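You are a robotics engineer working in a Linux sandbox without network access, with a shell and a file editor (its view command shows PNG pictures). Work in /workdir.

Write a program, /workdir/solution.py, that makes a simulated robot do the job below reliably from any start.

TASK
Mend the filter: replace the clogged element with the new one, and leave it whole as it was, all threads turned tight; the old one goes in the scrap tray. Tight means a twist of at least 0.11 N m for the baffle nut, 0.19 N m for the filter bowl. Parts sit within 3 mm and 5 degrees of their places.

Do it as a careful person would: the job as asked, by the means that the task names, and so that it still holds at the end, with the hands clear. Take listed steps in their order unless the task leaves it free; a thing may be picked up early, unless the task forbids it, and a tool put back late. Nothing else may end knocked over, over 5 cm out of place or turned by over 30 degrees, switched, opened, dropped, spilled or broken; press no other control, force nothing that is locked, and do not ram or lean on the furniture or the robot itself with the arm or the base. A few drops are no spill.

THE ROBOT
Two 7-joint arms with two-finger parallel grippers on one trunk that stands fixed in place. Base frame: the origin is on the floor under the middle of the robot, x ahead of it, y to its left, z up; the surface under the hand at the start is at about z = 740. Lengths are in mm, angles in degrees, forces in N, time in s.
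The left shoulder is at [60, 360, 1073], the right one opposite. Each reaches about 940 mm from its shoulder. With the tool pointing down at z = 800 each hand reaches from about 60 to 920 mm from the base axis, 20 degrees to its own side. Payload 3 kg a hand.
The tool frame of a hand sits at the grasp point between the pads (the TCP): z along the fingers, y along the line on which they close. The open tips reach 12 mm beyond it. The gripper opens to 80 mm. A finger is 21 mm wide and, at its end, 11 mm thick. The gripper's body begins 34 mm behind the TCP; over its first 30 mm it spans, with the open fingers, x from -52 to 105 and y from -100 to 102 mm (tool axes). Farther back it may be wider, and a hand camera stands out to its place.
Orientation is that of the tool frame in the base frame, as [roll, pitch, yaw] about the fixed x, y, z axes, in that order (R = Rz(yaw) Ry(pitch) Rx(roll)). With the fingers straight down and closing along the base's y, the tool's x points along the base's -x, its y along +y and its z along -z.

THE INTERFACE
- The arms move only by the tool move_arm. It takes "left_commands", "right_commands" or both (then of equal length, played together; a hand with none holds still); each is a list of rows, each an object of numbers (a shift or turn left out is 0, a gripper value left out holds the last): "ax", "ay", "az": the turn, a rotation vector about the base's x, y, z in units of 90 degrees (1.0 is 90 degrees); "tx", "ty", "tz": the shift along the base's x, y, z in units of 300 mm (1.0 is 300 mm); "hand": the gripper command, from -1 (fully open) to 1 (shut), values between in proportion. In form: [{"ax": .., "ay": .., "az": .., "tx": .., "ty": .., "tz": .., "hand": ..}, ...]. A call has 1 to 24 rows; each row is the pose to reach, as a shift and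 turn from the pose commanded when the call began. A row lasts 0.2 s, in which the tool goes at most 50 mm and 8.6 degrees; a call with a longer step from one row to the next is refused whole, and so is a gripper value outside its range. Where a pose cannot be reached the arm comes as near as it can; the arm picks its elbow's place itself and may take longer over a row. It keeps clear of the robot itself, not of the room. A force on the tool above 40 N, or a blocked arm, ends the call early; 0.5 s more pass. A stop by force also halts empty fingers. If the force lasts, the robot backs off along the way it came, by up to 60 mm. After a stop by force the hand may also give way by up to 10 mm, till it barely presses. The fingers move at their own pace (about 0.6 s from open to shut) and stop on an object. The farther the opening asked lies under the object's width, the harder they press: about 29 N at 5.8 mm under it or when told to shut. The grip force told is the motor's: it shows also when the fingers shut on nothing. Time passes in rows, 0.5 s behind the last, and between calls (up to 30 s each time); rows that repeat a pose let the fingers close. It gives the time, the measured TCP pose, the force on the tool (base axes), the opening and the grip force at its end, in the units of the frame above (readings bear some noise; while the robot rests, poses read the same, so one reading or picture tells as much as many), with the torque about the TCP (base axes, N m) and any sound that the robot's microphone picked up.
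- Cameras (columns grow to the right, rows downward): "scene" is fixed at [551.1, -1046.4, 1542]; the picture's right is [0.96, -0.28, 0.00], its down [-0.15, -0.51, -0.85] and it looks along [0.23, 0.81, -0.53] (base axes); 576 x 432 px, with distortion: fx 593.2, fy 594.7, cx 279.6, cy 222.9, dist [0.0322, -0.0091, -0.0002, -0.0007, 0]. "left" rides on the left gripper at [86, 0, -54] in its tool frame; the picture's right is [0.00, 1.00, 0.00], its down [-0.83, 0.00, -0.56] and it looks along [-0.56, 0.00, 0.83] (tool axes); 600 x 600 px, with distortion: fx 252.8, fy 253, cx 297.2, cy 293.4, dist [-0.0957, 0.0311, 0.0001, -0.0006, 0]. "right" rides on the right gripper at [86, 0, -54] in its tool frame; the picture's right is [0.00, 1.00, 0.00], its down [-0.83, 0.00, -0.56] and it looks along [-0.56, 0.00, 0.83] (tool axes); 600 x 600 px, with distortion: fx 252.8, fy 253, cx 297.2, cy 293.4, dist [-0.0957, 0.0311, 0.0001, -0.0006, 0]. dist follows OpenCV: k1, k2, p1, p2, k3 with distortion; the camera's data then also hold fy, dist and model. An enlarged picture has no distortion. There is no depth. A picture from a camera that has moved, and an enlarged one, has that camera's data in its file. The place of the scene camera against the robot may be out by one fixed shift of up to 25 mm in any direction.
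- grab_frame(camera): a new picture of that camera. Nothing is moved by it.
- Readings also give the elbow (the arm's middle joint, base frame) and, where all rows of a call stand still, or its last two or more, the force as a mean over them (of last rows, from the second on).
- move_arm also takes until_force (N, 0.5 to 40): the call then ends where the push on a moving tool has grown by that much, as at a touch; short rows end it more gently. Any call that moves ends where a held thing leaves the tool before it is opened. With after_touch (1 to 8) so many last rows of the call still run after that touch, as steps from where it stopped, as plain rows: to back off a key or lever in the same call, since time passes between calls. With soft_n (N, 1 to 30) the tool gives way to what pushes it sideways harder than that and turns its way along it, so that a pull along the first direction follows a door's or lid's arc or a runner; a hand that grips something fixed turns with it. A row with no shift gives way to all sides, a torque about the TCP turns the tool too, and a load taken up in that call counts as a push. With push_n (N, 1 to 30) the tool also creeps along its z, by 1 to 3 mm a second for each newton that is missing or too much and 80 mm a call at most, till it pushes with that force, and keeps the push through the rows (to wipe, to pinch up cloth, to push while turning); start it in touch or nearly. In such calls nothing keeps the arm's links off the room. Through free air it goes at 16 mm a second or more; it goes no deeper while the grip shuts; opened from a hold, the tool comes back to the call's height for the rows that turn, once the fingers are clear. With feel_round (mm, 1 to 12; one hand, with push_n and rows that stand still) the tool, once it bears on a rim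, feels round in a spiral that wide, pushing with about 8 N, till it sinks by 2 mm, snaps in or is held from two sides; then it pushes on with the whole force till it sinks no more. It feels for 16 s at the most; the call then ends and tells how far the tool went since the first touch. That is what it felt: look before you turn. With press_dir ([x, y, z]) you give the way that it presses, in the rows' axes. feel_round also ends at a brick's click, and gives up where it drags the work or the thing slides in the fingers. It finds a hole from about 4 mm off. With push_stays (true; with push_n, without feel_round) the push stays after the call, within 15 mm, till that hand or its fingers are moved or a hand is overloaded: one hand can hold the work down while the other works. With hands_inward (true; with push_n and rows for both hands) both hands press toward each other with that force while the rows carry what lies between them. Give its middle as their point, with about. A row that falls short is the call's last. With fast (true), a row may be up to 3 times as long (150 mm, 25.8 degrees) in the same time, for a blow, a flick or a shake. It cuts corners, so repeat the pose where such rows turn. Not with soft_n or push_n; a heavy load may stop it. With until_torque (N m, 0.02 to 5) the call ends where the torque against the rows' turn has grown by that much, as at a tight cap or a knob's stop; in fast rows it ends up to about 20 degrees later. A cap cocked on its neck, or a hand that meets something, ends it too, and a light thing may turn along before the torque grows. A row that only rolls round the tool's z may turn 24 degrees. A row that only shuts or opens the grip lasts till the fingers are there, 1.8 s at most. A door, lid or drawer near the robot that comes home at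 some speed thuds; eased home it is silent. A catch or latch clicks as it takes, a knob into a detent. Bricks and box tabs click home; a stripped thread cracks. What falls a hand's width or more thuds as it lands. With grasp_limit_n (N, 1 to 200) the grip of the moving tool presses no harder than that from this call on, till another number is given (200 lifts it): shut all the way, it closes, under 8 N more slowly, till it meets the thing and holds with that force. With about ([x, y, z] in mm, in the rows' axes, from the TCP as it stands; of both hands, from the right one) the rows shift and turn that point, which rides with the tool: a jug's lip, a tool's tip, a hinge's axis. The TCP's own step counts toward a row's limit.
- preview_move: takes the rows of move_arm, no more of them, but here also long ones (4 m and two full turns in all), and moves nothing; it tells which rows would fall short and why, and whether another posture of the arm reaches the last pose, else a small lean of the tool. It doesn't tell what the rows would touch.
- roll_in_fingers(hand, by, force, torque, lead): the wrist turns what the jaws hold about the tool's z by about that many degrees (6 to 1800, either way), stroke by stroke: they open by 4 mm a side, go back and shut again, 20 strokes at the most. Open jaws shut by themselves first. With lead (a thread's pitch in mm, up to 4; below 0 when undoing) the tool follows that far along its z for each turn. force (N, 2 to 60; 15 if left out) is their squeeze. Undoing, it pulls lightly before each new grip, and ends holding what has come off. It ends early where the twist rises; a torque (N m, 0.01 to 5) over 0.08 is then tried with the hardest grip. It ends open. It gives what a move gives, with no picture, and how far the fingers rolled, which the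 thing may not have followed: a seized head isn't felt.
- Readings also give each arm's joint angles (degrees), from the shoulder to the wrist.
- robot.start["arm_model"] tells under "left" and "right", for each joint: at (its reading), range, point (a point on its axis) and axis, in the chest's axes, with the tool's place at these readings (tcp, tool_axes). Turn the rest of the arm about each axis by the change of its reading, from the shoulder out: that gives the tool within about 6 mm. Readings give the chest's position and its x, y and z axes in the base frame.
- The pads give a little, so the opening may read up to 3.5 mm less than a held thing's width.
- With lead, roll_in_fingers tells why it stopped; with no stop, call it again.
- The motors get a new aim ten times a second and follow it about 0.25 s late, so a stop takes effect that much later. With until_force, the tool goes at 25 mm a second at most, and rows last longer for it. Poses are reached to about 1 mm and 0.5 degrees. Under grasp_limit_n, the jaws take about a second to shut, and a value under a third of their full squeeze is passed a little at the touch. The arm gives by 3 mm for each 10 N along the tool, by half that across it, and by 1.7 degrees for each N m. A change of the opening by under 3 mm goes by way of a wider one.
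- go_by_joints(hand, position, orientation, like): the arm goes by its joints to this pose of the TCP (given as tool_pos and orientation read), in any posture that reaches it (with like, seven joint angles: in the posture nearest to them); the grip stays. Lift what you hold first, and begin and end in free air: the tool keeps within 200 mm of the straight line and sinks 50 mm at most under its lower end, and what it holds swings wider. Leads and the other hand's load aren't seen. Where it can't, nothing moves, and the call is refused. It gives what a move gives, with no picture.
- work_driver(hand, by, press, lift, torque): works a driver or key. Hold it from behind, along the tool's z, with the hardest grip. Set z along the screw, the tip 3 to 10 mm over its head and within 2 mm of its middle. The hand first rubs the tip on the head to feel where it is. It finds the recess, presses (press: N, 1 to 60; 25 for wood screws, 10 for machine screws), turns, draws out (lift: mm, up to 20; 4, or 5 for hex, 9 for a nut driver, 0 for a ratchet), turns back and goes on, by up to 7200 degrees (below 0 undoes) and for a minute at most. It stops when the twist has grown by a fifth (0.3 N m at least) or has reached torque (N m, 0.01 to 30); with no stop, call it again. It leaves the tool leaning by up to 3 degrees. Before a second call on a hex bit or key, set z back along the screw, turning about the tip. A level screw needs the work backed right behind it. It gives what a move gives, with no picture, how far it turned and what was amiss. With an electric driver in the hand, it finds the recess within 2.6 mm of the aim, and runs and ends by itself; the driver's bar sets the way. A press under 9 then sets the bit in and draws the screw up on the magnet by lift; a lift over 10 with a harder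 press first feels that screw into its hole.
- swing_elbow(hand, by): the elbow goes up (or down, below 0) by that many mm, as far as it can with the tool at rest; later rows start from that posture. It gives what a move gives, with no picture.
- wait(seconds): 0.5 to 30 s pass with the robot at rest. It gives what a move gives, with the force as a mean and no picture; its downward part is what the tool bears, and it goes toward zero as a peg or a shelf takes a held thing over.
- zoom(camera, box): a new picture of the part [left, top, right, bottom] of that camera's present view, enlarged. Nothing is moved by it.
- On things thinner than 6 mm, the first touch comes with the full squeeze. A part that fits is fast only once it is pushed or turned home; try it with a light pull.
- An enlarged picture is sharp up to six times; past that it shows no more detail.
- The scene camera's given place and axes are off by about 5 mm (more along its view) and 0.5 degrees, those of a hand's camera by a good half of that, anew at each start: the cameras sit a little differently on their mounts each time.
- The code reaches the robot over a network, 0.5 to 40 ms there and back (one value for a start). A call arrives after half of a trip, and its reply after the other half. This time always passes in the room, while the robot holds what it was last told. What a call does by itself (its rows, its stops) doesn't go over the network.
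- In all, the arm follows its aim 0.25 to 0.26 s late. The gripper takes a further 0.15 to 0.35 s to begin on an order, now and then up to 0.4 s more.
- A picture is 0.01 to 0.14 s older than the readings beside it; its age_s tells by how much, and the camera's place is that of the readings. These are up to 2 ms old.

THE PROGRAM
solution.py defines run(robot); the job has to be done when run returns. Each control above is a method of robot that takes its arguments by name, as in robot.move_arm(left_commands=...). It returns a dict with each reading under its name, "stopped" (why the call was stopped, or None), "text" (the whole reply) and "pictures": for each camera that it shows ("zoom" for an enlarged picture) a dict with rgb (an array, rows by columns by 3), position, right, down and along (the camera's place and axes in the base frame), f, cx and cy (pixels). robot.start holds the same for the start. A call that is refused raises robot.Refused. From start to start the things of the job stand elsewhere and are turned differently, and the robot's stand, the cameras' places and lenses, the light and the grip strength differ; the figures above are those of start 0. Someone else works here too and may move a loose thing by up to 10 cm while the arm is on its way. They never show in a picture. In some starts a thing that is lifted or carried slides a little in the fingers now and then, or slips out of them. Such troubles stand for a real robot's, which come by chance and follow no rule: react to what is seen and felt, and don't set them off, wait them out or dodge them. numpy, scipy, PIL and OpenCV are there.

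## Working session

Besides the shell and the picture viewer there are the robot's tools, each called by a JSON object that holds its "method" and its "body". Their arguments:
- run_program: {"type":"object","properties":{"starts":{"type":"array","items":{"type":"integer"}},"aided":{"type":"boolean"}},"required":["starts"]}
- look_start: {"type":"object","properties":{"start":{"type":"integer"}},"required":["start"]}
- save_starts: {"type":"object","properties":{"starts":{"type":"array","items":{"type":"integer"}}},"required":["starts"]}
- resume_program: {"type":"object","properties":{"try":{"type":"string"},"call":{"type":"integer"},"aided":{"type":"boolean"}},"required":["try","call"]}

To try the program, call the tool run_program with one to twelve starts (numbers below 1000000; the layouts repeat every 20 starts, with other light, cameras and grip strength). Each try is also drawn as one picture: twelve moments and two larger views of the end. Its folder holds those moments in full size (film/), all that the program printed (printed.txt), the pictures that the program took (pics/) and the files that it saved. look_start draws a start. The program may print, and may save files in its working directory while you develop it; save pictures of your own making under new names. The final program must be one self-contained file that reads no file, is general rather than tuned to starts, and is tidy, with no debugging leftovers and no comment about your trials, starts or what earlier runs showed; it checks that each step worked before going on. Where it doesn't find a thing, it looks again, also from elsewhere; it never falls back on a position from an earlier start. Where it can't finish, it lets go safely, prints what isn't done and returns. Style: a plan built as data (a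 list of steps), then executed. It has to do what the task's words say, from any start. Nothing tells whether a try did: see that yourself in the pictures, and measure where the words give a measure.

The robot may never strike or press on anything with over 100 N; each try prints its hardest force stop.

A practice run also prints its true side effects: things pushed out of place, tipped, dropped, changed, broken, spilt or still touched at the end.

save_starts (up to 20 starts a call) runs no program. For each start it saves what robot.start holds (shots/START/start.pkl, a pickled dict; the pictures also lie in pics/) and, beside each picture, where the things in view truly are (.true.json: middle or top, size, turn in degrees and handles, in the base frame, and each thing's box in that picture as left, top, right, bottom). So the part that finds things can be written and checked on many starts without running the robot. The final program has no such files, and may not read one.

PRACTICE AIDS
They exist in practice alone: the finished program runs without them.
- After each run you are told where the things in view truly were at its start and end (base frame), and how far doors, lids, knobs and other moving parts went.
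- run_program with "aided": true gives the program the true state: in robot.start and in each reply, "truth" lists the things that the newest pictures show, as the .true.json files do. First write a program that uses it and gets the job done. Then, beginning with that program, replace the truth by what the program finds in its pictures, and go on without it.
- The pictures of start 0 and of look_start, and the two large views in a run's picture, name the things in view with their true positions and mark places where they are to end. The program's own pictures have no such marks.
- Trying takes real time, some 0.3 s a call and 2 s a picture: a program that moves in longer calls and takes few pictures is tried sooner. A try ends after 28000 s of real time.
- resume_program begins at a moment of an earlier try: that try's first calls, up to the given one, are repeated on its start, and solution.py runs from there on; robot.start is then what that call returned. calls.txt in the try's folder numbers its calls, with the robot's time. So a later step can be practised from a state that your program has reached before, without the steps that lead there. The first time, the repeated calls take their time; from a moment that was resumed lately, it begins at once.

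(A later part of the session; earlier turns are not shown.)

View /workdir/pics/z.png

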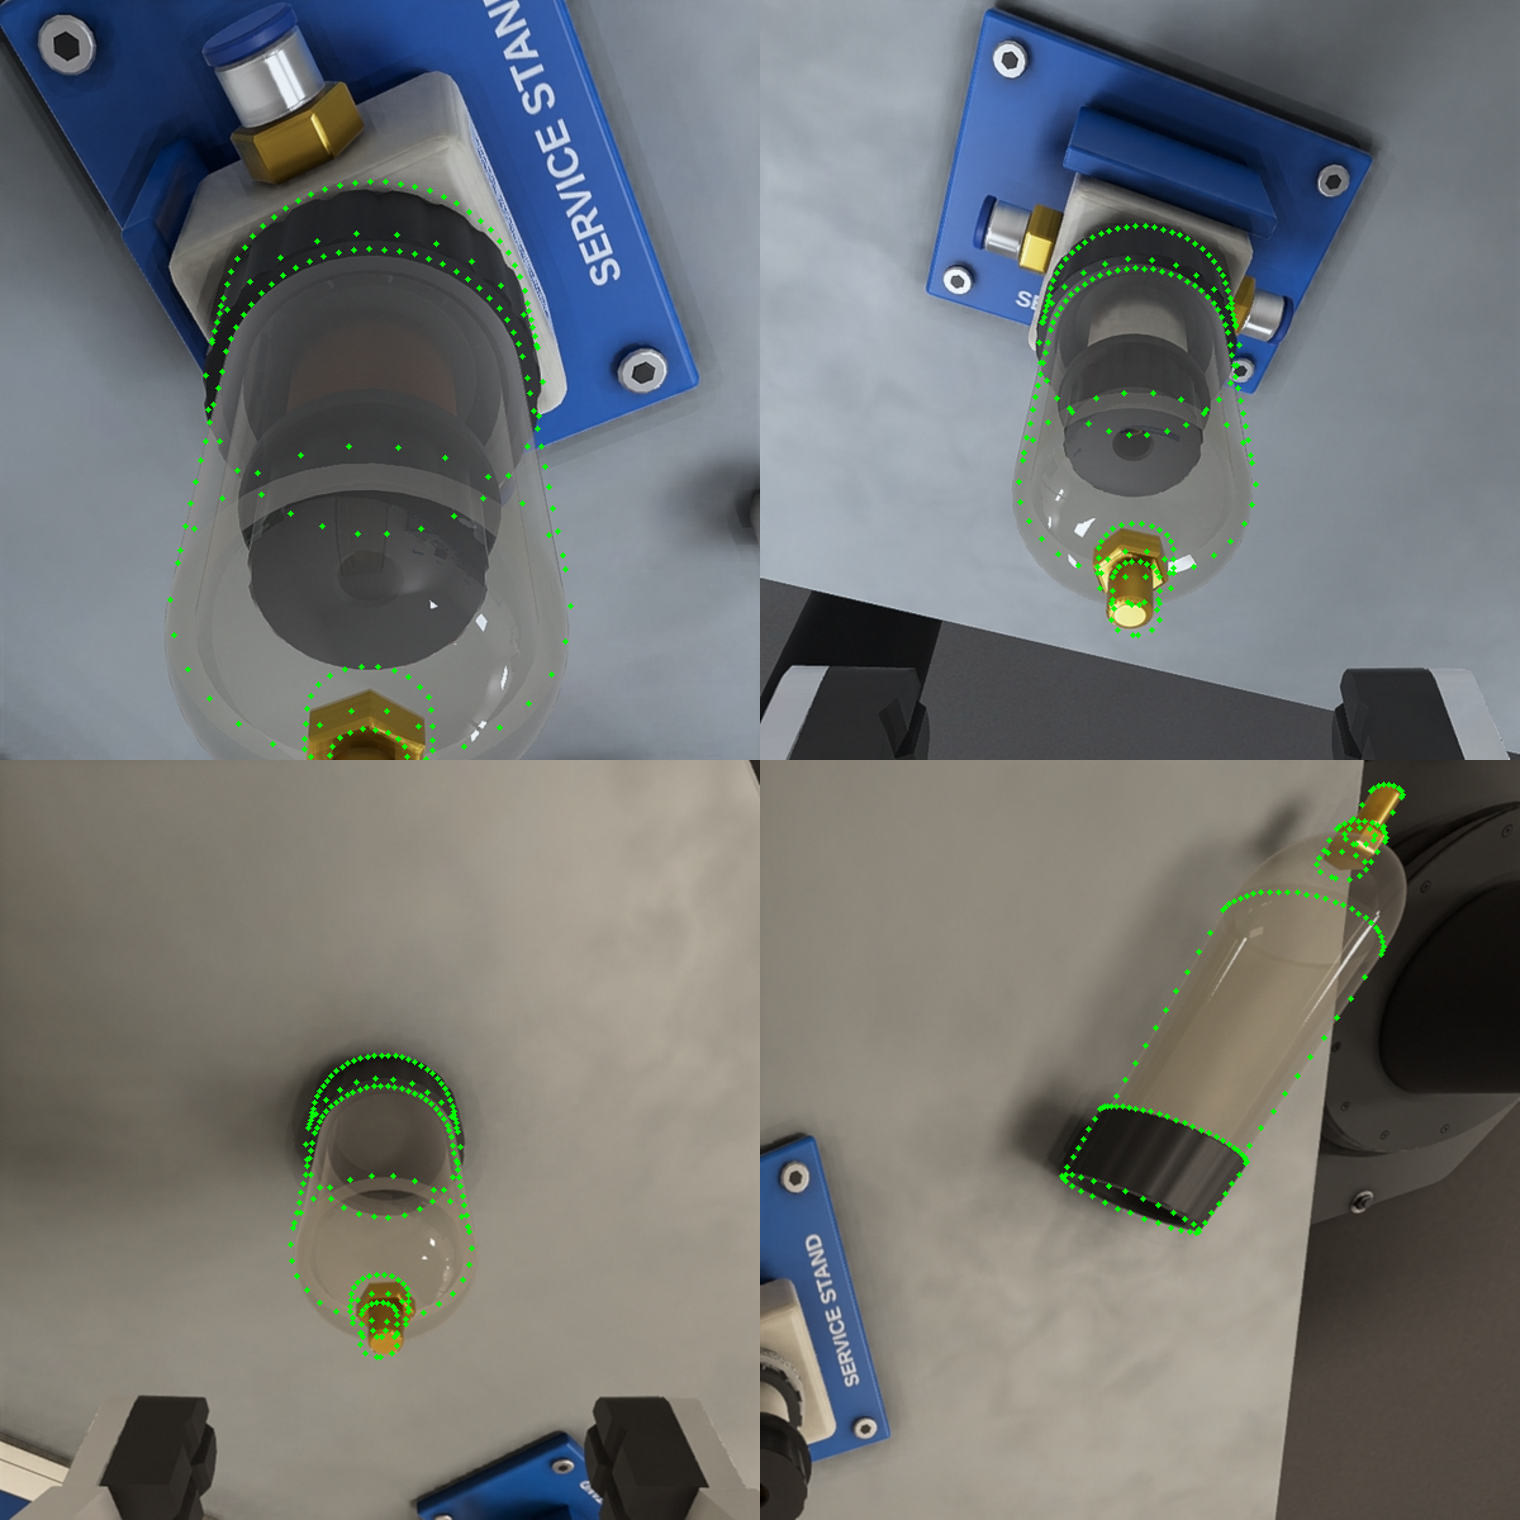

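```bash
cd /workdir && ls && ls dev && wc -l dev/p*.py && cat dev/p1.py dev/p2.py
```

```text
dev
dev_old_1
pics
runs
shots
solution.py
start0
base.py
build.sh
data.py
e1.py
e2.py
e3.py
e4.py
e5.py
e6.py
edit.py
lint.py
log.py
p1.py
p2.py
p3.py
p4.py
pic.py
plan.py
plan2.py
sheet.py
t1.py
t2.py
t3.py
tq.py
tv.py
x0.py
x1.py
x2.py
  192 dev/p1.py
  333 dev/p2.py
  223 dev/p3.py
  699 dev/p4.py
    7 dev/pic.py
   31 dev/plan.py
   32 dev/plan2.py
 1517 total
"""Change the element of an air filter that is bolted, bowl up, to a service stand.

Lengths are in mm, angles in degrees, forces in N and twists in N m. A round part's pose is the
middle of its foot and the unit vector of its axis. PLAN, at the end, lists the steps of the job.
"""
from collections import namedtuple
from contextlib import suppress
from dataclasses import dataclass
from functools import lru_cache
from itertools import chain, product

import cv2
import numpy as np
from scipy.optimize import least_squares
from scipy.spatial.transform import Rotation

# ----------------------------------------------------------------------------- the things

BENCH = 740.0
UP = np.array([0.0, 0.0, 1.0])

Pose = namedtuple("Pose", "foot axis")
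Thread = namedtuple("Thread", "pitch length least aim")


@dataclass(frozen=True)
class Part:
    name: str
    colour: str
    drums: tuple  # (radius, from, to) along the axis, from the foot
    bore: float  # radius of the hole that shows in the end faces
    width: float  # where the pads take it
    grip: float  # height of the pads' middle over the foot
    seat: float  # height of the foot over the bench when fitted
    mouth: float  # height over the bench that the foot must clear to come off
    rests: tuple  # (angle of the axis from upright, height of the foot) when left on a flat
    steady: float  # the angle from upright from which it is sure to right itself
    sure: float  # the edge score from which a picture counts as showing it
    thread: Thread = None

    @property
    def height(self):
        return self.drums[-1][2]

    @property
    def radius(self):
        return self.drums[0][0]

    @property
    def opening(self):
        return round(self.width + 20)

    @property
    def thinnest(self):
        """The least that the opening reads while the part is between the pads."""
        return min(self.width, self.height) - 4.5

    @property
    def middle(self):
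        """Height of the middle of what is not see-through."""
        return self.drums[0][2] / 2 if self.height > 50 else self.height / 2


TUBE = dict(drums=((11.4, 0, 32),), bore=6.6, width=23, grip=20.5, seat=76, mouth=118,
            rests=((0, 0), (90, 11.5)), steady=16, sure=0.38)
OLD = Part("clogged element", "brown", **TUBE)
NEW = Part("new element", "white", **TUBE)
NUT = Part("baffle nut", "black", ((16, 0, 2.5), (12.8, 2.5, 16)), bore=3.5, width=26, grip=13,
           seat=108, mouth=118, rests=((0, 0), (102.5, 16.1), (180, 16)), steady=40, sure=0.38,
           thread=Thread(pitch=1.0, length=6.0, least=0.11, aim=0.22))
BOWL = Part("filter bowl", "black", ((23.2, 0, 20), (21, 20, 71), (6, 86, 92), (3.6, 92, 100)),
            bore=0, width=42, grip=65.5, seat=62, mouth=124, rests=((0, 0), (92.5, 24.2)), steady=8,
            sure=0.3, thread=Thread(pitch=1.5, length=4.5, least=0.19, aim=0.36))

SCREWS = np.array([[-35, -50, 0], [-35, 50, 0], [35, 50, 0], [35, -50, 0]], float)
SCREW_TOP = 11.4
PLATE, HEAD, PORTS = (45, 60, 8), (33, 26, 62), (11, 52, 54)  # half length, half width, height
TRAY, TRAY_FLOOR = (45, 60, 35), 4.0
BOARD_WIDTH, BOARD_FACE, BOARD_LEAN = 420, 297, 27


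class Trouble(Exception):
    """A step did not work."""


class Slip(Exception):
    """A carried part has left the fingers, above xy."""

    def __init__(self, part, xy):
        super().__init__(f"the {part.name} slipped out of the fingers")
        self.part, self.xy = part, xy


# ----------------------------------------------------------------------------- geometry

def unit(v):
    return v / (np.linalg.norm(v, axis=-1, keepdims=True) + 1e-12)


def turn(axis, degrees):
    return Rotation.from_rotvec(np.multiply.outer(degrees, axis), degrees=True)


def wrap(degrees):
    return (degrees + 180) % 360 - 180


def angle_between(a, b):
    return np.degrees(np.arccos(np.clip(np.dot(unit(a), unit(b)), -1, 1)))


def heading(v):
    return np.degrees(np.arctan2(v[..., 1], v[..., 0]))


def direction(tip, toward):
    """The unit vector that leans from upright by tip, toward that heading."""
    tip, toward = np.broadcast_arrays(np.radians(tip), np.radians(toward))
    return np.stack([np.sin(tip) * np.cos(toward), np.sin(tip) * np.sin(toward), np.cos(tip)], -1)


def is_lying(pose):
    return abs(pose.axis[2]) < 0.9


def middle_of(part, pose):
    return pose.foot + part.middle * pose.axis


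def end_for_end(part, pose):
    return Pose(pose.foot + part.height * pose.axis, -pose.axis)


class Box:
    def __init__(self, centre, half, rotation=Rotation.identity()):
        self.centre, self.half = np.array(centre, float), np.array(half, float)
        self.axes = rotation.as_matrix()

    @classmethod
    def standing(cls, xy, size, yaw):
        return cls([*xy[:2], BENCH + size[2] / 2], [size[0], size[1], size[2] / 2], turn(UP, yaw))

    @classmethod
    def between(cls, low, high):
        return cls(np.add(low, high) / 2, np.abs(np.subtract(high, low)) / 2)

    def distance(self, points):
        out = np.abs((points - self.centre) @ self.axes) - self.half
        return np.linalg.norm(np.maximum(out, 0), axis=-1) + np.minimum(out.max(-1), 0)

    def skin(self, spacing=1e9):
        """Points on the surface; by default just the corners."""
        ticks = [np.linspace(-1, 1, int(np.ceil(2 * h / spacing)) + 1) for h in self.half]
        grid = np.array(list(product(*ticks)))
        return self.centre + (grid[np.abs(grid).max(1) == 1] * self.half) @ self.axes.T


class Drum:
    def __init__(self, pose, radius, low, high):
        self.centre = pose.foot + pose.axis * (low + high) / 2
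        self.axis, self.radius, self.half = pose.axis, radius, (high - low) / 2

    def distance(self, points):
        rel = points - self.centre
        along = rel @ self.axis
        across = np.linalg.norm(rel - along[..., None] * self.axis, axis=-1) - self.radius
        along = np.abs(along) - self.half
        outside = np.hypot(np.maximum(along, 0), np.maximum(across, 0))
        return outside + np.minimum(np.maximum(along, across), 0)

    def skin(self, spacing=1e9):
        side = unit(np.cross(self.axis, [0.3, 0.9, 0.1]))
        ring = turn(self.axis, np.arange(0, 360, 30)).apply(side) * self.radius
        levels = np.linspace(-self.half, self.half, int(np.ceil(2 * self.half / spacing)) + 1)
        return np.concatenate([self.centre + ring + self.axis * h for h in levels])


def solids(part, pose):
    return [Drum(pose, *drum) for drum in part.drums]


def stand_solids(xy, yaw):
    foot = Pose(np.array([*xy, BENCH]), UP)
    return ([Box.standing(xy, size, yaw) for size in (PLATE, HEAD, PORTS)]
            + [Drum(foot, 20, 62, 76), Drum(foot, 5.5, 76, 118)])


def tray_solids(xy, yaw):
    (a, b, height), spin = TRAY, turn(UP, yaw)
    walls = [((side * (a - 3), 0, 0), (3, b, height)) for side in (-1, 1)]
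    walls += [((0, side * (b - 3), 0), (a, 3, height)) for side in (-1, 1)]
    return [Box.standing(xy + spin.apply(offset)[:2], size, yaw) for offset, size in walls]

# ----------------------------------------------------------------------------- seeing

class View:
    """An enlarged, and so undistorted, picture.

    mount corrects the camera's given place and axes; grey is how that camera shows the bench.
    """

    def __init__(self, picture, mount=np.zeros(6), grey=np.zeros(3)):
        given = np.array([picture[name] for name in ("right", "down", "along")])
        self.picture, self.grey = picture, np.float32(grey)
        self.eye = picture["position"] + mount[:3] @ given
        self.axes = Rotation.from_rotvec(mount[3:], degrees=True).as_matrix().T @ given
        self.f, self.centre = picture["f"], np.array([picture["cx"], picture["cy"]])
        self.blurs = {}

    def project(self, points):
        local = (points - self.eye) @ self.axes.T
        return self.centre + self.f * local[..., :2] / np.maximum(local[..., 2:], 1.0)

    def tones(self, sigma):
        """The colours, blurred, as logs of their ratio to the bench's."""
        if sigma not in self.blurs:
            logs = np.log(self.picture["rgb"].astype(np.float32) + 12) - self.grey
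            self.blurs[sigma] = cv2.GaussianBlur(logs, (0, 0), sigma)
        return self.blurs[sigma]

    def cover(self, bodies, margin=3):
        """1 where the picture is free of these bodies, else 0."""
        free = np.ones(self.picture["rgb"].shape[:2], np.uint8)
        for body in bodies:
            corners = np.clip(self.project(body.skin()), -1e4, 1e4).astype(np.int32)
            cv2.fillConvexPoly(free, cv2.convexHull(corners), 0)
        return cv2.erode(free, np.ones((2 * margin + 1,) * 2, np.uint8)).astype(np.float32)


def sample(image, pixels):
    pixels = pixels.astype(np.float32)
    return cv2.remap(image, pixels[..., 0], pixels[..., 1], cv2.INTER_LINEAR)


class Chart:
    """A level grid of points; a view drawn on it shows that plane as seen from straight above."""

    def __init__(self, centre, half, step, z):
        self.step = step
        ticks = [c + step * np.arange(-round(h / step), round(h / step) + 1)
                 for c, h in zip(centre, half)]
        self.points = np.stack(np.broadcast_arrays(ticks[0][:, None], ticks[1][None], z), -1)

    def draw(self, view, hidden=(), sigma=0.6):
        """The view's tones on the grid, and where they are in sight."""
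        pixels = view.project(self.points)
        return sample(view.tones(sigma), pixels), sample(view.cover(hidden), pixels) > 0.99

    def blur(self, image, mm, weight):
        weight = weight.astype(np.float32)
        smooth = [cv2.GaussianBlur(x, (0, 0), mm / self.step) for x in (image * weight, weight)]
        return smooth[0] / (smooth[1] + 1e-3)

    def patches(self, mask, least):
        """The connected patches of at least that area, each as points, the largest first."""
        count, labels, stats, _ = cv2.connectedComponentsWithStats(mask.astype(np.uint8))
        order = sorted(range(1, count), key=lambda i: -stats[i, cv2.CC_STAT_AREA])
        return [self.points[labels == i][:, :2] for i in order
                if stats[i, cv2.CC_STAT_AREA] * self.step ** 2 >= least]


def bench_chart(step=2.0, z=BENCH):
    return Chart((820, 0), (320, 720), step, z)


def hue(tones, colour):
    r, g, b = np.moveaxis(tones, -1, 0)
    if colour == "blue":
        return b - r > 0.6
    if colour == "green":
        return g - np.maximum(r, b) > 0.25
    if colour == "red":
        return (r - g > 0.8) & (g - b < 0.3 * (r - g))
    if colour == "brown":
        return (r - g > 0.3) & (g - b > 0.3 * (r - g)) & (g - b < 1.3 * (r - g))
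    return np.ptp(tones, axis=-1) < 0.3


def rectangle(points):
    """Middle, half sizes (short side first) and yaw of the least rectangle round the points."""
    centre, (a, b), yaw = cv2.minAreaRect(points.astype(np.float32))
    if a > b:
        a, b, yaw = b, a, yaw + 90
    return np.array(centre), np.array([a, b]) / 2, (yaw + 90) % 180 - 90


def find_board(chart, drawings):
    """The leaning instruction board, by the dark-to-bright step along its foot."""
    steps = []
    for tones, seen in drawings:
        grey = tones.mean(-1)
        step = np.minimum(np.roll(grey, -3, 0), np.roll(grey, -6, 0)) - np.roll(grey, 2, 0)
        valid = np.roll(seen, -6, 0) & np.roll(seen, 2, 0) & (chart.points[..., 0] > chart.points[..., 0].mean())
        valid &= np.roll(grey, -3, 0) > 0
        steps.append(np.clip(step / 0.3, 0, 1) * valid)
    steps = np.max(steps, axis=0).astype(np.float32)
    steps[-8:] = 0
    reach = int(BOARD_WIDTH / 2 / chart.step)
    best = (0, None, None)
    for yaw in np.arange(-40, 41, 1.0):
        line = np.zeros((2 * reach + 1,) * 2, np.float32)
        along = np.arange(-reach, reach + 1)
        line[np.rint(reach - along * np.sin(np.radians(yaw))).astype(int),
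             np.rint(reach + along * np.cos(np.radians(yaw))).astype(int)] += 1 / len(along)
        score = cv2.filter2D(steps, -1, line, borderType=cv2.BORDER_CONSTANT)
        if score.max() > best[0]:
            best = (score.max(), chart.points.reshape(-1, 3)[score.argmax()], yaw)
    score, foot, yaw = best
    if score < 0.35:
        return []
    rotation = turn(UP, yaw) * turn([0, 1, 0], BOARD_LEAN)
    return [Box(foot + rotation.apply([30, 0, BOARD_FACE / 2]),
                [30, BOARD_WIDTH / 2 + 15, BOARD_FACE / 2], rotation)]


def find_binders(chart, drawings):
    """A tall box over each big green patch."""
    green = np.any([hue(tones, "green") & seen for tones, seen in drawings], axis=0)
    return [Box.standing(centre, (*half + 10, 330), yaw)
            for centre, half, yaw in map(rectangle, chart.patches(green, 2500))]


def find_bench(chart, drawings):
    """Two opposite corners of the bench top, which is the widest stretch of even grey."""
    even = []
    for tones, seen in drawings:
        grey = tones.mean(-1)
        slope = np.hypot(*np.gradient(cv2.GaussianBlur(grey, (0, 0), 1), chart.step))
        even.append(seen & hue(tones, "plain") & (np.abs(grey) < 0.4) & (slope < 0.012))
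    even = cv2.erode(np.any(even, axis=0).astype(np.uint8), np.ones((5, 5), np.uint8))
    for top in chart.patches(even, 1e5):
        return top.min(0), top.max(0)
    raise Trouble("the bench is not in sight")


def find_tray(view, hidden):
    """The tray's middle and yaw, from the outline that its red rim and foot make together."""
    chart = bench_chart(1.5, BENCH + TRAY[2])
    tones, seen = chart.draw(view, hidden)
    patches = chart.patches(hue(tones, "red") & seen, 6000)
    if not patches:
        return None
    hull = cv2.convexHull(patches[0].astype(np.float32))[:, 0]
    ways = direction(90, np.arange(0, 360, 10))[:, :2]
    extent = (hull @ ways.T).max(0)

    def misfit(guess):
        corners = Box.standing(guess[:2], np.subtract(TRAY, (8, 8, 0)), guess[2]).skin()
        stretch = (BENCH + TRAY[2] - view.eye[2]) / (corners[:, 2:] - view.eye[2])
        return ((view.eye + (corners - view.eye) * stretch)[:, :2] @ ways.T).max(0) + 5 - extent

    centre, _, yaw = rectangle(hull)
    fit = min((least_squares(misfit, [*centre, yaw + d]) for d in (0, 90)), key=lambda f: f.cost)
    return (fit.x[:2], fit.x[2]) if np.abs(fit.fun).max() < 8 else None


def screw_match(view, chart):
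    """How like a screw head (a bright ring round a dark socket) each place of the chart looks."""
    red = np.exp(chart.draw(view)[0][..., 0])
    reach = round(6 / chart.step)
    radius = np.hypot(*np.mgrid[-reach:reach + 1, -reach:reach + 1]) * chart.step
    ring = cv2.GaussianBlur(((radius > 2.5) & (radius < 5)).astype(np.float32), (0, 0), 0.3 / chart.step)
    return np.pad(cv2.matchTemplate(red, ring, cv2.TM_CCOEFF_NORMED), reach), red


def find_screw_pattern(view, xy):
    """The stand's middle and yaw near xy, by at least three of its four screws."""
    chart = Chart(xy, (110, 110), 0.5, BENCH + SCREW_TOP)
    match = cv2.dilate(screw_match(view, chart)[0], np.ones((7, 7), np.uint8))
    best = (0, None, None)
    for yaw in np.arange(-90, 90, 1.5):
        shifts = np.rint(turn(UP, yaw).apply(SCREWS)[:, :2] / chart.step).astype(int)
        layers = np.array([np.roll(match, -shift, (0, 1)) for shift in shifts])
        score = (layers.sum(0) - 0.8 * layers.min(0)) / 3.2
        if score.max() > best[0]:
            best = (score.max(), chart.points.reshape(-1, 3)[score.argmax(), :2], yaw)
    return best[1:] if best[0] > 0.6 else None


def find_screws(view, xy, yaw):
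    """(screw, pixel) for each screw of the stand that shows clearly."""
    found = []
    for screw in SCREWS:
        chart = Chart(xy + turn(UP, yaw).apply(screw)[:2], (15, 15), 0.2, BENCH + SCREW_TOP)
        match, red = screw_match(view, chart)
        if match.max() < 0.75:
            continue
        spot = chart.points.reshape(-1, 3)[match.argmax()]
        for _ in range(3):
            radius = np.linalg.norm(chart.points - spot, axis=-1)
            bright, dark = np.median(red[(radius > 3.2) & (radius < 4)]), np.median(red[radius < 1.5])
            socket = np.clip(2 * (bright - red) / max(bright - dark, 1) - 0.5, 0, 1) * (radius < 3.5)
            spot = np.average(chart.points.reshape(-1, 3), axis=0, weights=socket.ravel() + 1e-9)
        found.append((screw, view.project(spot)))
    return found


def solve_mount(sightings, xy, yaw):
    """Camera mount and stand together, from (picture, screw, pixel) seen from several sides."""
    def misfit(guess):
        place, spin = np.array([*guess[6:8], BENCH + SCREW_TOP + guess[8]]), turn(UP, guess[9])
        errors = [View(picture, guess[:6]).project(place + spin.apply(screw)) - pixel
                  for picture, screw, pixel in sightings]
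        return np.r_[np.concatenate(errors) / 0.5, guess[:3] / 2.5, guess[3:6] / 0.25, guess[8] / 0.5]

    fit = least_squares(misfit, np.r_[np.zeros(6), xy, 0, yaw], loss="soft_l1")
    return fit.x[:6], fit.x[6:8], fit.x[9], 0.5 * np.median(np.abs(fit.fun[:2 * len(sightings)]))


def outline(part, pose, eye):
    """Points on the part's edges for many poses at once, their tangents, and which are in sight."""
    foot, axis = pose.foot[:, None], pose.axis[:, None]
    level = ((eye - foot) * axis).sum(-1)
    toward = eye - foot - level[..., None] * axis
    away, toward = np.linalg.norm(toward, axis=-1), unit(toward)
    aside = np.cross(axis, toward)
    rows = []

    def add(radius, angle, height, round_edge, shows=True):
        rows.append(np.broadcast_arrays(radius, angle + 0 * level, height, round_edge, shows))

    for radius, low, high in part.drums:
        graze = np.arccos(np.minimum(radius / away, 1))
        arc = np.linspace(-1, 1, int(np.clip(2 * radius, 10, 28)))[None] * 0.97
        add(radius, arc * np.where(level > high, np.pi, graze), high, 1)
        add(radius, arc * np.where(level < low, np.pi, graze), low, 1)
        heights = np.linspace(low, high, int(np.clip((high - low) / 3, 1, 10)) + 2)[None, 1:-1]
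        for side in (-1, 1):
            add(radius, side * graze, heights, 0, away > radius)
    if part.bore:
        add(part.bore, np.linspace(-3, 3, 16)[None], np.where(level > 0, part.height, 0), 1,
            (level > part.height) | (level < 0))
    radius, angle, height, round_edge, shows = (np.concatenate(c, 1) for c in zip(*rows))
    x, y = radius * np.cos(angle), radius * np.sin(angle)
    for size, low, high in part.drums[:2] if part is NUT else part.drums[:1]:
        rise = np.where(np.abs(level - height) < 1e-6, 1e-6, level - height)
        enter, leave = np.sort(np.clip([(low - height) / rise, (high - height) / rise], 0, 1), 0)
        nearest = np.clip((x * (x - away) + y * y) / ((away - x) ** 2 + y * y), enter, leave)
        inside = np.hypot(x + (away - x) * nearest, y * (1 - nearest)) < size - 0.3
        shows = shows & ~(inside & (leave - enter > 1e-3))
    points = foot + x[..., None] * toward + y[..., None] * aside + height[..., None] * axis
    around = unit(x[..., None] * aside - y[..., None] * toward)
    return points, np.where(round_edge[..., None] > 0, around, axis), shows


def edge_score(view, part, pose, sigma):
    """For many poses: the share (0 to 1) of the part's edges along which the picture has one."""
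    points, tangents, shows = outline(part, pose, view.eye)
    pixels = view.project(points)
    normals = unit(view.project(points + tangents) - pixels)[..., ::-1] * [sigma, -sigma]
    tones = view.tones(sigma)
    step = np.linalg.norm(sample(tones, pixels + normals) - sample(tones, pixels - normals), axis=-1)
    framed = ((pixels > 2 * sigma) & (pixels < np.array(tones.shape[1::-1]) - 2 * sigma - 1)).all(-1)
    return (step / (step + 0.1) * (shows & framed)).sum(1) / np.maximum(shows.sum(1), 1)


def fit_pose(view, part, make_pose, guess, spread, crowd=300):
    """Search round the guess, from blurred to sharp, for the pose that fits the picture's edges."""
    rng = np.random.default_rng(0)
    mean, cov = np.array(guess, float), np.diag(np.square(spread, dtype=float))
    per_mm = view.f / np.linalg.norm(make_pose(mean[None]).foot - view.eye)
    for mm in (1.6, 1.1, 0.8, 0.8, 0.5, 0.5, 0.3, 0.3, 0.2, 0.2, 0.2):
        sigma = max(0.8, round(mm * per_mm * 2) / 2)
        tries = np.vstack([mean, rng.multivariate_normal(mean, cov, crowd)])
        scores = edge_score(view, part, make_pose(tries), sigma)
        elite = tries[np.argsort(-scores)[:crowd // 12]]
        mean, cov = elite[:crowd // 40].mean(0), 1.5 * np.cov(elite.T) + 0.05 * cov
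    pose = make_pose(mean[None])
    return float(edge_score(view, part, pose, sigma)[0]), Pose(pose.foot[0], pose.axis[0])


def fit_resting(view, part, xy, floor, spread, rests=None):
    """(score, pose) of the part left on a flat, its thick end's middle within spread of xy."""
    results = []
    for tip, height in rests or part.rests:
        def make_pose(p):
            axis = direction(tip, p[:, 2])
            return Pose(np.c_[p[:, :2] - part.middle * axis[:, :2], np.full(len(p), floor + height)], axis)

        lying = 0 < tip < 180
        ticks = np.linspace(-spread, spread, 9)
        headings = np.arange(0, 180 if tip == 90 else 360, 15) if lying else [0]
        grid = np.array(list(product(xy[0] + ticks, xy[1] + ticks, headings)))
        sigma = max(0.8, round(0.25 * spread * view.f / np.linalg.norm([*xy, floor] - view.eye)))
        scores = edge_score(view, part, make_pose(grid), sigma)
        for _ in range(3 if lying else 1):
            guess = grid[scores.argmax()]
            results.append(fit_pose(view, part, make_pose, guess, (spread / 4, spread / 4, 8), 120))
            scores[np.abs((grid[:, 2] - guess[2] + 180) % 360 - 180) < 40] = 0
    return max(results, key=lambda result: result[0])


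def shows_colour(view, part, pose):
    tones = view.tones(1.0)[view.cover(solids(part, pose)[:1 if part is BOWL else 2], 0) == 0]
    dark = tones.mean(-1) < -0.5
    if part.colour == "brown":
        return hue(tones, "brown").sum() > 0.4 * len(tones)
    return (hue(tones, "plain") & (dark == (part.colour == "black"))).sum() > 0.12 * len(tones)


def likely_spots(view, colour, hidden):
    """Where a small thing of that colour may lie on the bench, the likeliest first."""
    chart = bench_chart(2.0, BENCH + (22 if colour == "white" else 12))
    tones, seen = chart.draw(view, hidden)
    grey, plain = tones.mean(-1), hue(tones, "plain")
    if colour == "brown":
        strength, least = chart.blur(hue(tones, "brown"), 7, seen), 0.3
    elif colour == "black":
        dark = plain & (grey - chart.blur(grey, 40, seen & (grey > -0.5)) < -0.55)
        strength, least = chart.blur(dark, 9, seen) - chart.blur(dark, 30, seen), 0.2
    else:
        grey = np.where(plain, np.maximum(grey, -0.4), -0.2)
        bright = np.maximum(grey - chart.blur(grey, 18, seen), 0)
        strength, least = chart.blur(bright, 6, seen) - chart.blur(bright, 18, seen), 0.025
    strength = np.where(seen, strength, 0).astype(np.float32)
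    peaks = (strength > least) & (strength == cv2.dilate(strength, np.ones((17, 17), np.uint8)))
    return list(chart.points[peaks][np.argsort(-strength[peaks]), :2])


def is_bare(view, xy, hidden):
    """Whether nothing with a sharp edge shows on the bench round xy."""
    chart = Chart(xy, (40, 40), 1.0, BENCH)
    tones, seen = chart.draw(view, hidden, 1.0)
    slope = np.linalg.norm(np.gradient(tones, axis=(0, 1)), axis=(0, 3))
    return ((slope > 0.08) & seen).sum() < 40
```

```bash
cd /workdir && cat dev/p3.py
```

```text
# ----------------------------------------------------------------------------- the hands
# A stance is [x, y, z, yaw, lean]: the tool points down at that place, turned by yaw about the
# upright and by lean about its closing line. A hold is a part's pose in the tool's frame.

PAD = np.array([0.0, 0.0, 3.5])
CAMERA = np.array([86.0, 0.0, -54.0])
CAMERA_AXES = np.array([[0, 1, 0], [-0.83, 0, -0.56], [-0.56, 0, 0.83]])
WRIST_PLAY = 150
MOST_LEAN = 50
RELEASE = 12


def attitude(stance):
    return turn(UP, stance[..., 3]) * turn([0, 1, 0], 180 + stance[..., 4])


def raised(stance, mm):
    return stance + np.multiply.outer(mm, [0, 0, 1, 0, 0])


def carried(hold, stance):
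    rotation = attitude(stance)
    return Pose(stance[:3] + rotation.apply(hold.foot), rotation.apply(hold.axis))


def hold_of(pose, stance):
    back = attitude(stance).inv()
    return Pose(back.apply(pose.foot - stance[:3]), back.apply(pose.axis))


def slant_of(hold):
    return np.degrees(np.arctan2(hold.axis[0], -hold.axis[2]))


def stance_for(in_tool, place, yaw, lean):
    """The stance at each yaw that brings a point of the tool's frame to the place."""
    stance = np.stack(np.broadcast_arrays(*place, yaw, lean), -1)
    stance[..., :3] -= attitude(stance).apply(in_tool)
    return stance


def line(start, end, step, twist):
    """The stances from start to end, at most step mm and twist degrees apart."""
    change = end - start
    rows = np.ceil(max(np.linalg.norm(change[:3]) / step, np.linalg.norm(change[3:]) / twist, 1))
    return start + np.outer(np.arange(1, rows + 1) / rows, change)


def fingers(gap):
    """The fingers and the gripper's face, as boxes (from, to) in the tool's frame."""
    return [((-24, -103, -60), (24, 103, -34))] + [
        box for side in (-1, 1) for box in (
            ((-10, side * gap / 2, -8), (10, side * (gap / 2 + 15), 12)),
            ((-11, side * (gap / 2 + 6), -34), (11, side * (gap / 2 + 26), -8)))]


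@lru_cache(maxsize=None)
def hand_skin(gap):
    """Points on the gripper, its camera and the wrist, in the tool's frame."""
    boxes = fingers(gap) + [((-30, -103, -112), (30, 103, -60)), ((-53, -17, -82), (-28, 17, -44)),
                            ((30, -16, -84), (111, 16, -48))]
    tool = Pose(np.zeros(3), UP)
    bodies = [Box.between(*box) for box in boxes] + [Drum(tool, 90, -160, -115), Drum(tool, 70, -280, -160)]
    return np.concatenate([body.skin(14) for body in bodies])


def clearance(stances, skin, obstacles):
    """How near the skin comes, at any of the stances, to the obstacles and to the bench."""
    points = stances[:, None, :3] + skin @ attitude(stances).as_matrix().transpose(0, 2, 1)
    nearest = min((body.distance(points).min() for body in obstacles), default=np.inf)
    return nearest, points[..., 2].min() - BENCH


class Hand:
    """One arm: it keeps count of the pose that it was last told, which all rows start from."""

    def __init__(self, robot, name, side):
        self.robot, self.name, self.side = robot, name, side
        self.shoulder = robot.start["chest position"] + np.array([60.0, 360 * side, 0])
        self.lens = robot.start["pictures"][name]
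        self.mount, self.grey = np.zeros(6), np.zeros(3)
        self.filter_axis = self.part = self.hold = None
        self.reply = robot.start
        self.adopt_measured(-side * 45)

    def reading(self, name):
        return np.array(self.reply[f"{self.name}_{name}"])

    def measured(self):
        return self.reading("tool_pos"), Rotation.from_euler("xyz", self.reading("orientation"), degrees=True)

    def adopt_measured(self, yaw_near):
        self.point, self.rotation = self.measured()
        closing, along = self.rotation.apply([[0, 1, 0], [0, 0, 1]])
        yaw = yaw_near + wrap(heading(closing) - 90 - yaw_near)
        lean = np.degrees(np.arctan2(-along @ direction(90, yaw), -along[2]))
        self.stance = np.array([*self.point, yaw, lean])

    def middle_yaw(self, place):
        """The yaw at which the wrist stands in the middle of its range."""
        return heading(place[..., :2] - self.shoulder[:2]) - 45 * self.side

    def unwrap(self, place, yaw):
        return self.middle_yaw(place) + wrap(yaw - self.middle_yaw(place))

    def spare_reach(self, stance):
        along = attitude(stance).apply([0, 0, 1])
        wrist = stance[..., :3] - 207 * along - self.shoulder
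        axial = (wrist * along).sum(-1)
        return 712 - np.hypot(np.linalg.norm(wrist - axial[..., None] * along, axis=-1) - 88, axial)

    def drawn_in(self, stance):
        """The stance, moved toward the shoulder as far as the arm's reach asks."""
        inward = np.r_[unit(self.shoulder[:2] - stance[:2]), 0, 0, 0]
        while self.spare_reach(stance) < 3:
            stance = stance + 5 * inward
        return stance

    def rows(self, path):
        rows, last = [], np.zeros(3)
        for stance in path:
            spin = (attitude(stance) * self.rotation.inv()).as_rotvec(degrees=True)
            last = min((spin + 360 * k * unit(spin) for k in (0, -1, 1)),
                       key=lambda option: np.linalg.norm(option - last))
            values = np.r_[(stance[:3] - self.point) / 300, last / 90].tolist()
            rows.append(dict(zip(("tx", "ty", "tz", "ax", "ay", "az"), values)))
        return rows

    def send(self, rows, **options):
        self.reply = self.robot.move_arm(**{f"{self.name}_commands": rows}, **options)

    def follow(self, path, **options):
        """Go through the stances. True if a stop that the options ask for cut the way short."""
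        for first in range(0, len(path), 24):
            leg = path[first:first + 24]
            self.send(self.rows(leg), **options)
            point, rotation = self.measured()
            lag = (rotation * attitude(leg).inv()).magnitude() * 100 + np.linalg.norm(point - leg[:, :3], axis=1)
            astray = lag[-1] > 12
            if self.reply["stopped"] or astray or "push_n" in options:
                self.adopt_measured(leg[lag.argmin(), 3])
            else:
                self.stance, self.point, self.rotation = leg[-1], leg[-1, :3], attitude(leg[-1])
            self.check_load()
            if self.reply["stopped"] and options:
                return True
            if (self.reply["stopped"] or astray) and not options:
                raise Trouble(f"the {self.name} hand was held up on its way")
        return False

    def move(self, stance, step=40, twist=8, **options):
        return self.follow(line(self.stance, stance, step, twist), **options)

    def roll(self, stance, **options):
        """Turn to the stance about the upright tool's own axis, which allows longer rows."""
        return self.move(stance, 0.9, 21, **options)

    def settle(self, stance):
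        """Come to rest at the stance, taking out what the count of the pose has drifted."""
        self.move(stance, 15)
        for _ in range(3):
            point, rotation = self.measured()
            error = rotation * self.rotation.inv()
            if np.abs(point - self.point).max() < 0.45 and np.degrees(error.magnitude()) < 0.4:
                break
            self.point = self.point + 0.6 * (point - self.point)
            self.rotation = Rotation.from_rotvec(0.6 * error.as_rotvec()) * self.rotation
            self.follow(np.array([stance, stance]))

    def open(self, gap):
        self.part = self.hold = None
        self.send([{"hand": 1 - min(gap, 80) / 40}])

    def let_go(self):
        self.open(self.reading("finger_gap") + RELEASE)

    def shut_on(self, part):
        self.send([{"hand": 1}])
        if self.reading("finger_gap") < part.thinnest:
            raise Trouble(f"the fingers did not close on the {part.name}")

    def check_load(self):
        if self.part and self.reading("finger_gap") < self.part.thinnest:
            slip = Slip(self.part, self.load_pose().foot[:2])
            self.part = self.hold = None
            raise slip

    def load_pose(self):
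        point, rotation = self.measured()
        return Pose(point + rotation.apply(self.hold.foot), rotation.apply(self.hold.axis))

    def mean_twist(self):
        """The mean twist with which the held thing resists being screwed down."""
        values = []
        for _ in range(6):
            self.reply = self.robot.wait(seconds=0.5)
            values.append(self.reading("wrist_torque")[2])
        return np.mean(values)

    def view(self, target=None, radius=None):
        """The camera's whole view, or the part of it that shows so much round the target."""
        middle, half = np.array([300, 300]), 300
        if target is not None:
            point, rotation = self.measured()
            local = CAMERA_AXES @ (rotation.inv().apply(target - point) - CAMERA)
            scale = self.lens["f"] / max(local[2], 1)
            half = int(np.clip(scale * radius, 50, 300))
            middle = np.clip([self.lens["cx"], self.lens["cy"]] + scale * local[:2], half, 600 - half)
        box = [int(edge) for edge in (*middle - half, *middle + half)]
        return View(self.robot.zoom(camera=self.name, box=box)["pictures"]["zoom"], self.mount, self.grey)

    def blinkers(self):
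        """What of the hand and its load stands in its own camera's way."""
        point, rotation = self.measured()
        boxes = [Box.between(*box) for box in fingers(self.reading("finger_gap"))]
        own = [Box(point + rotation.apply(box.centre), box.half + 2, rotation) for box in boxes]
        return own + (solids(self.part, self.load_pose()) if self.part else [])

    def skin(self):
        """Points on the hand and its load, in the tool's frame."""
        load = solids(self.part, self.hold) if self.part else []
        return np.concatenate([hand_skin(80)] + [drum.skin(10) for drum in load])
```

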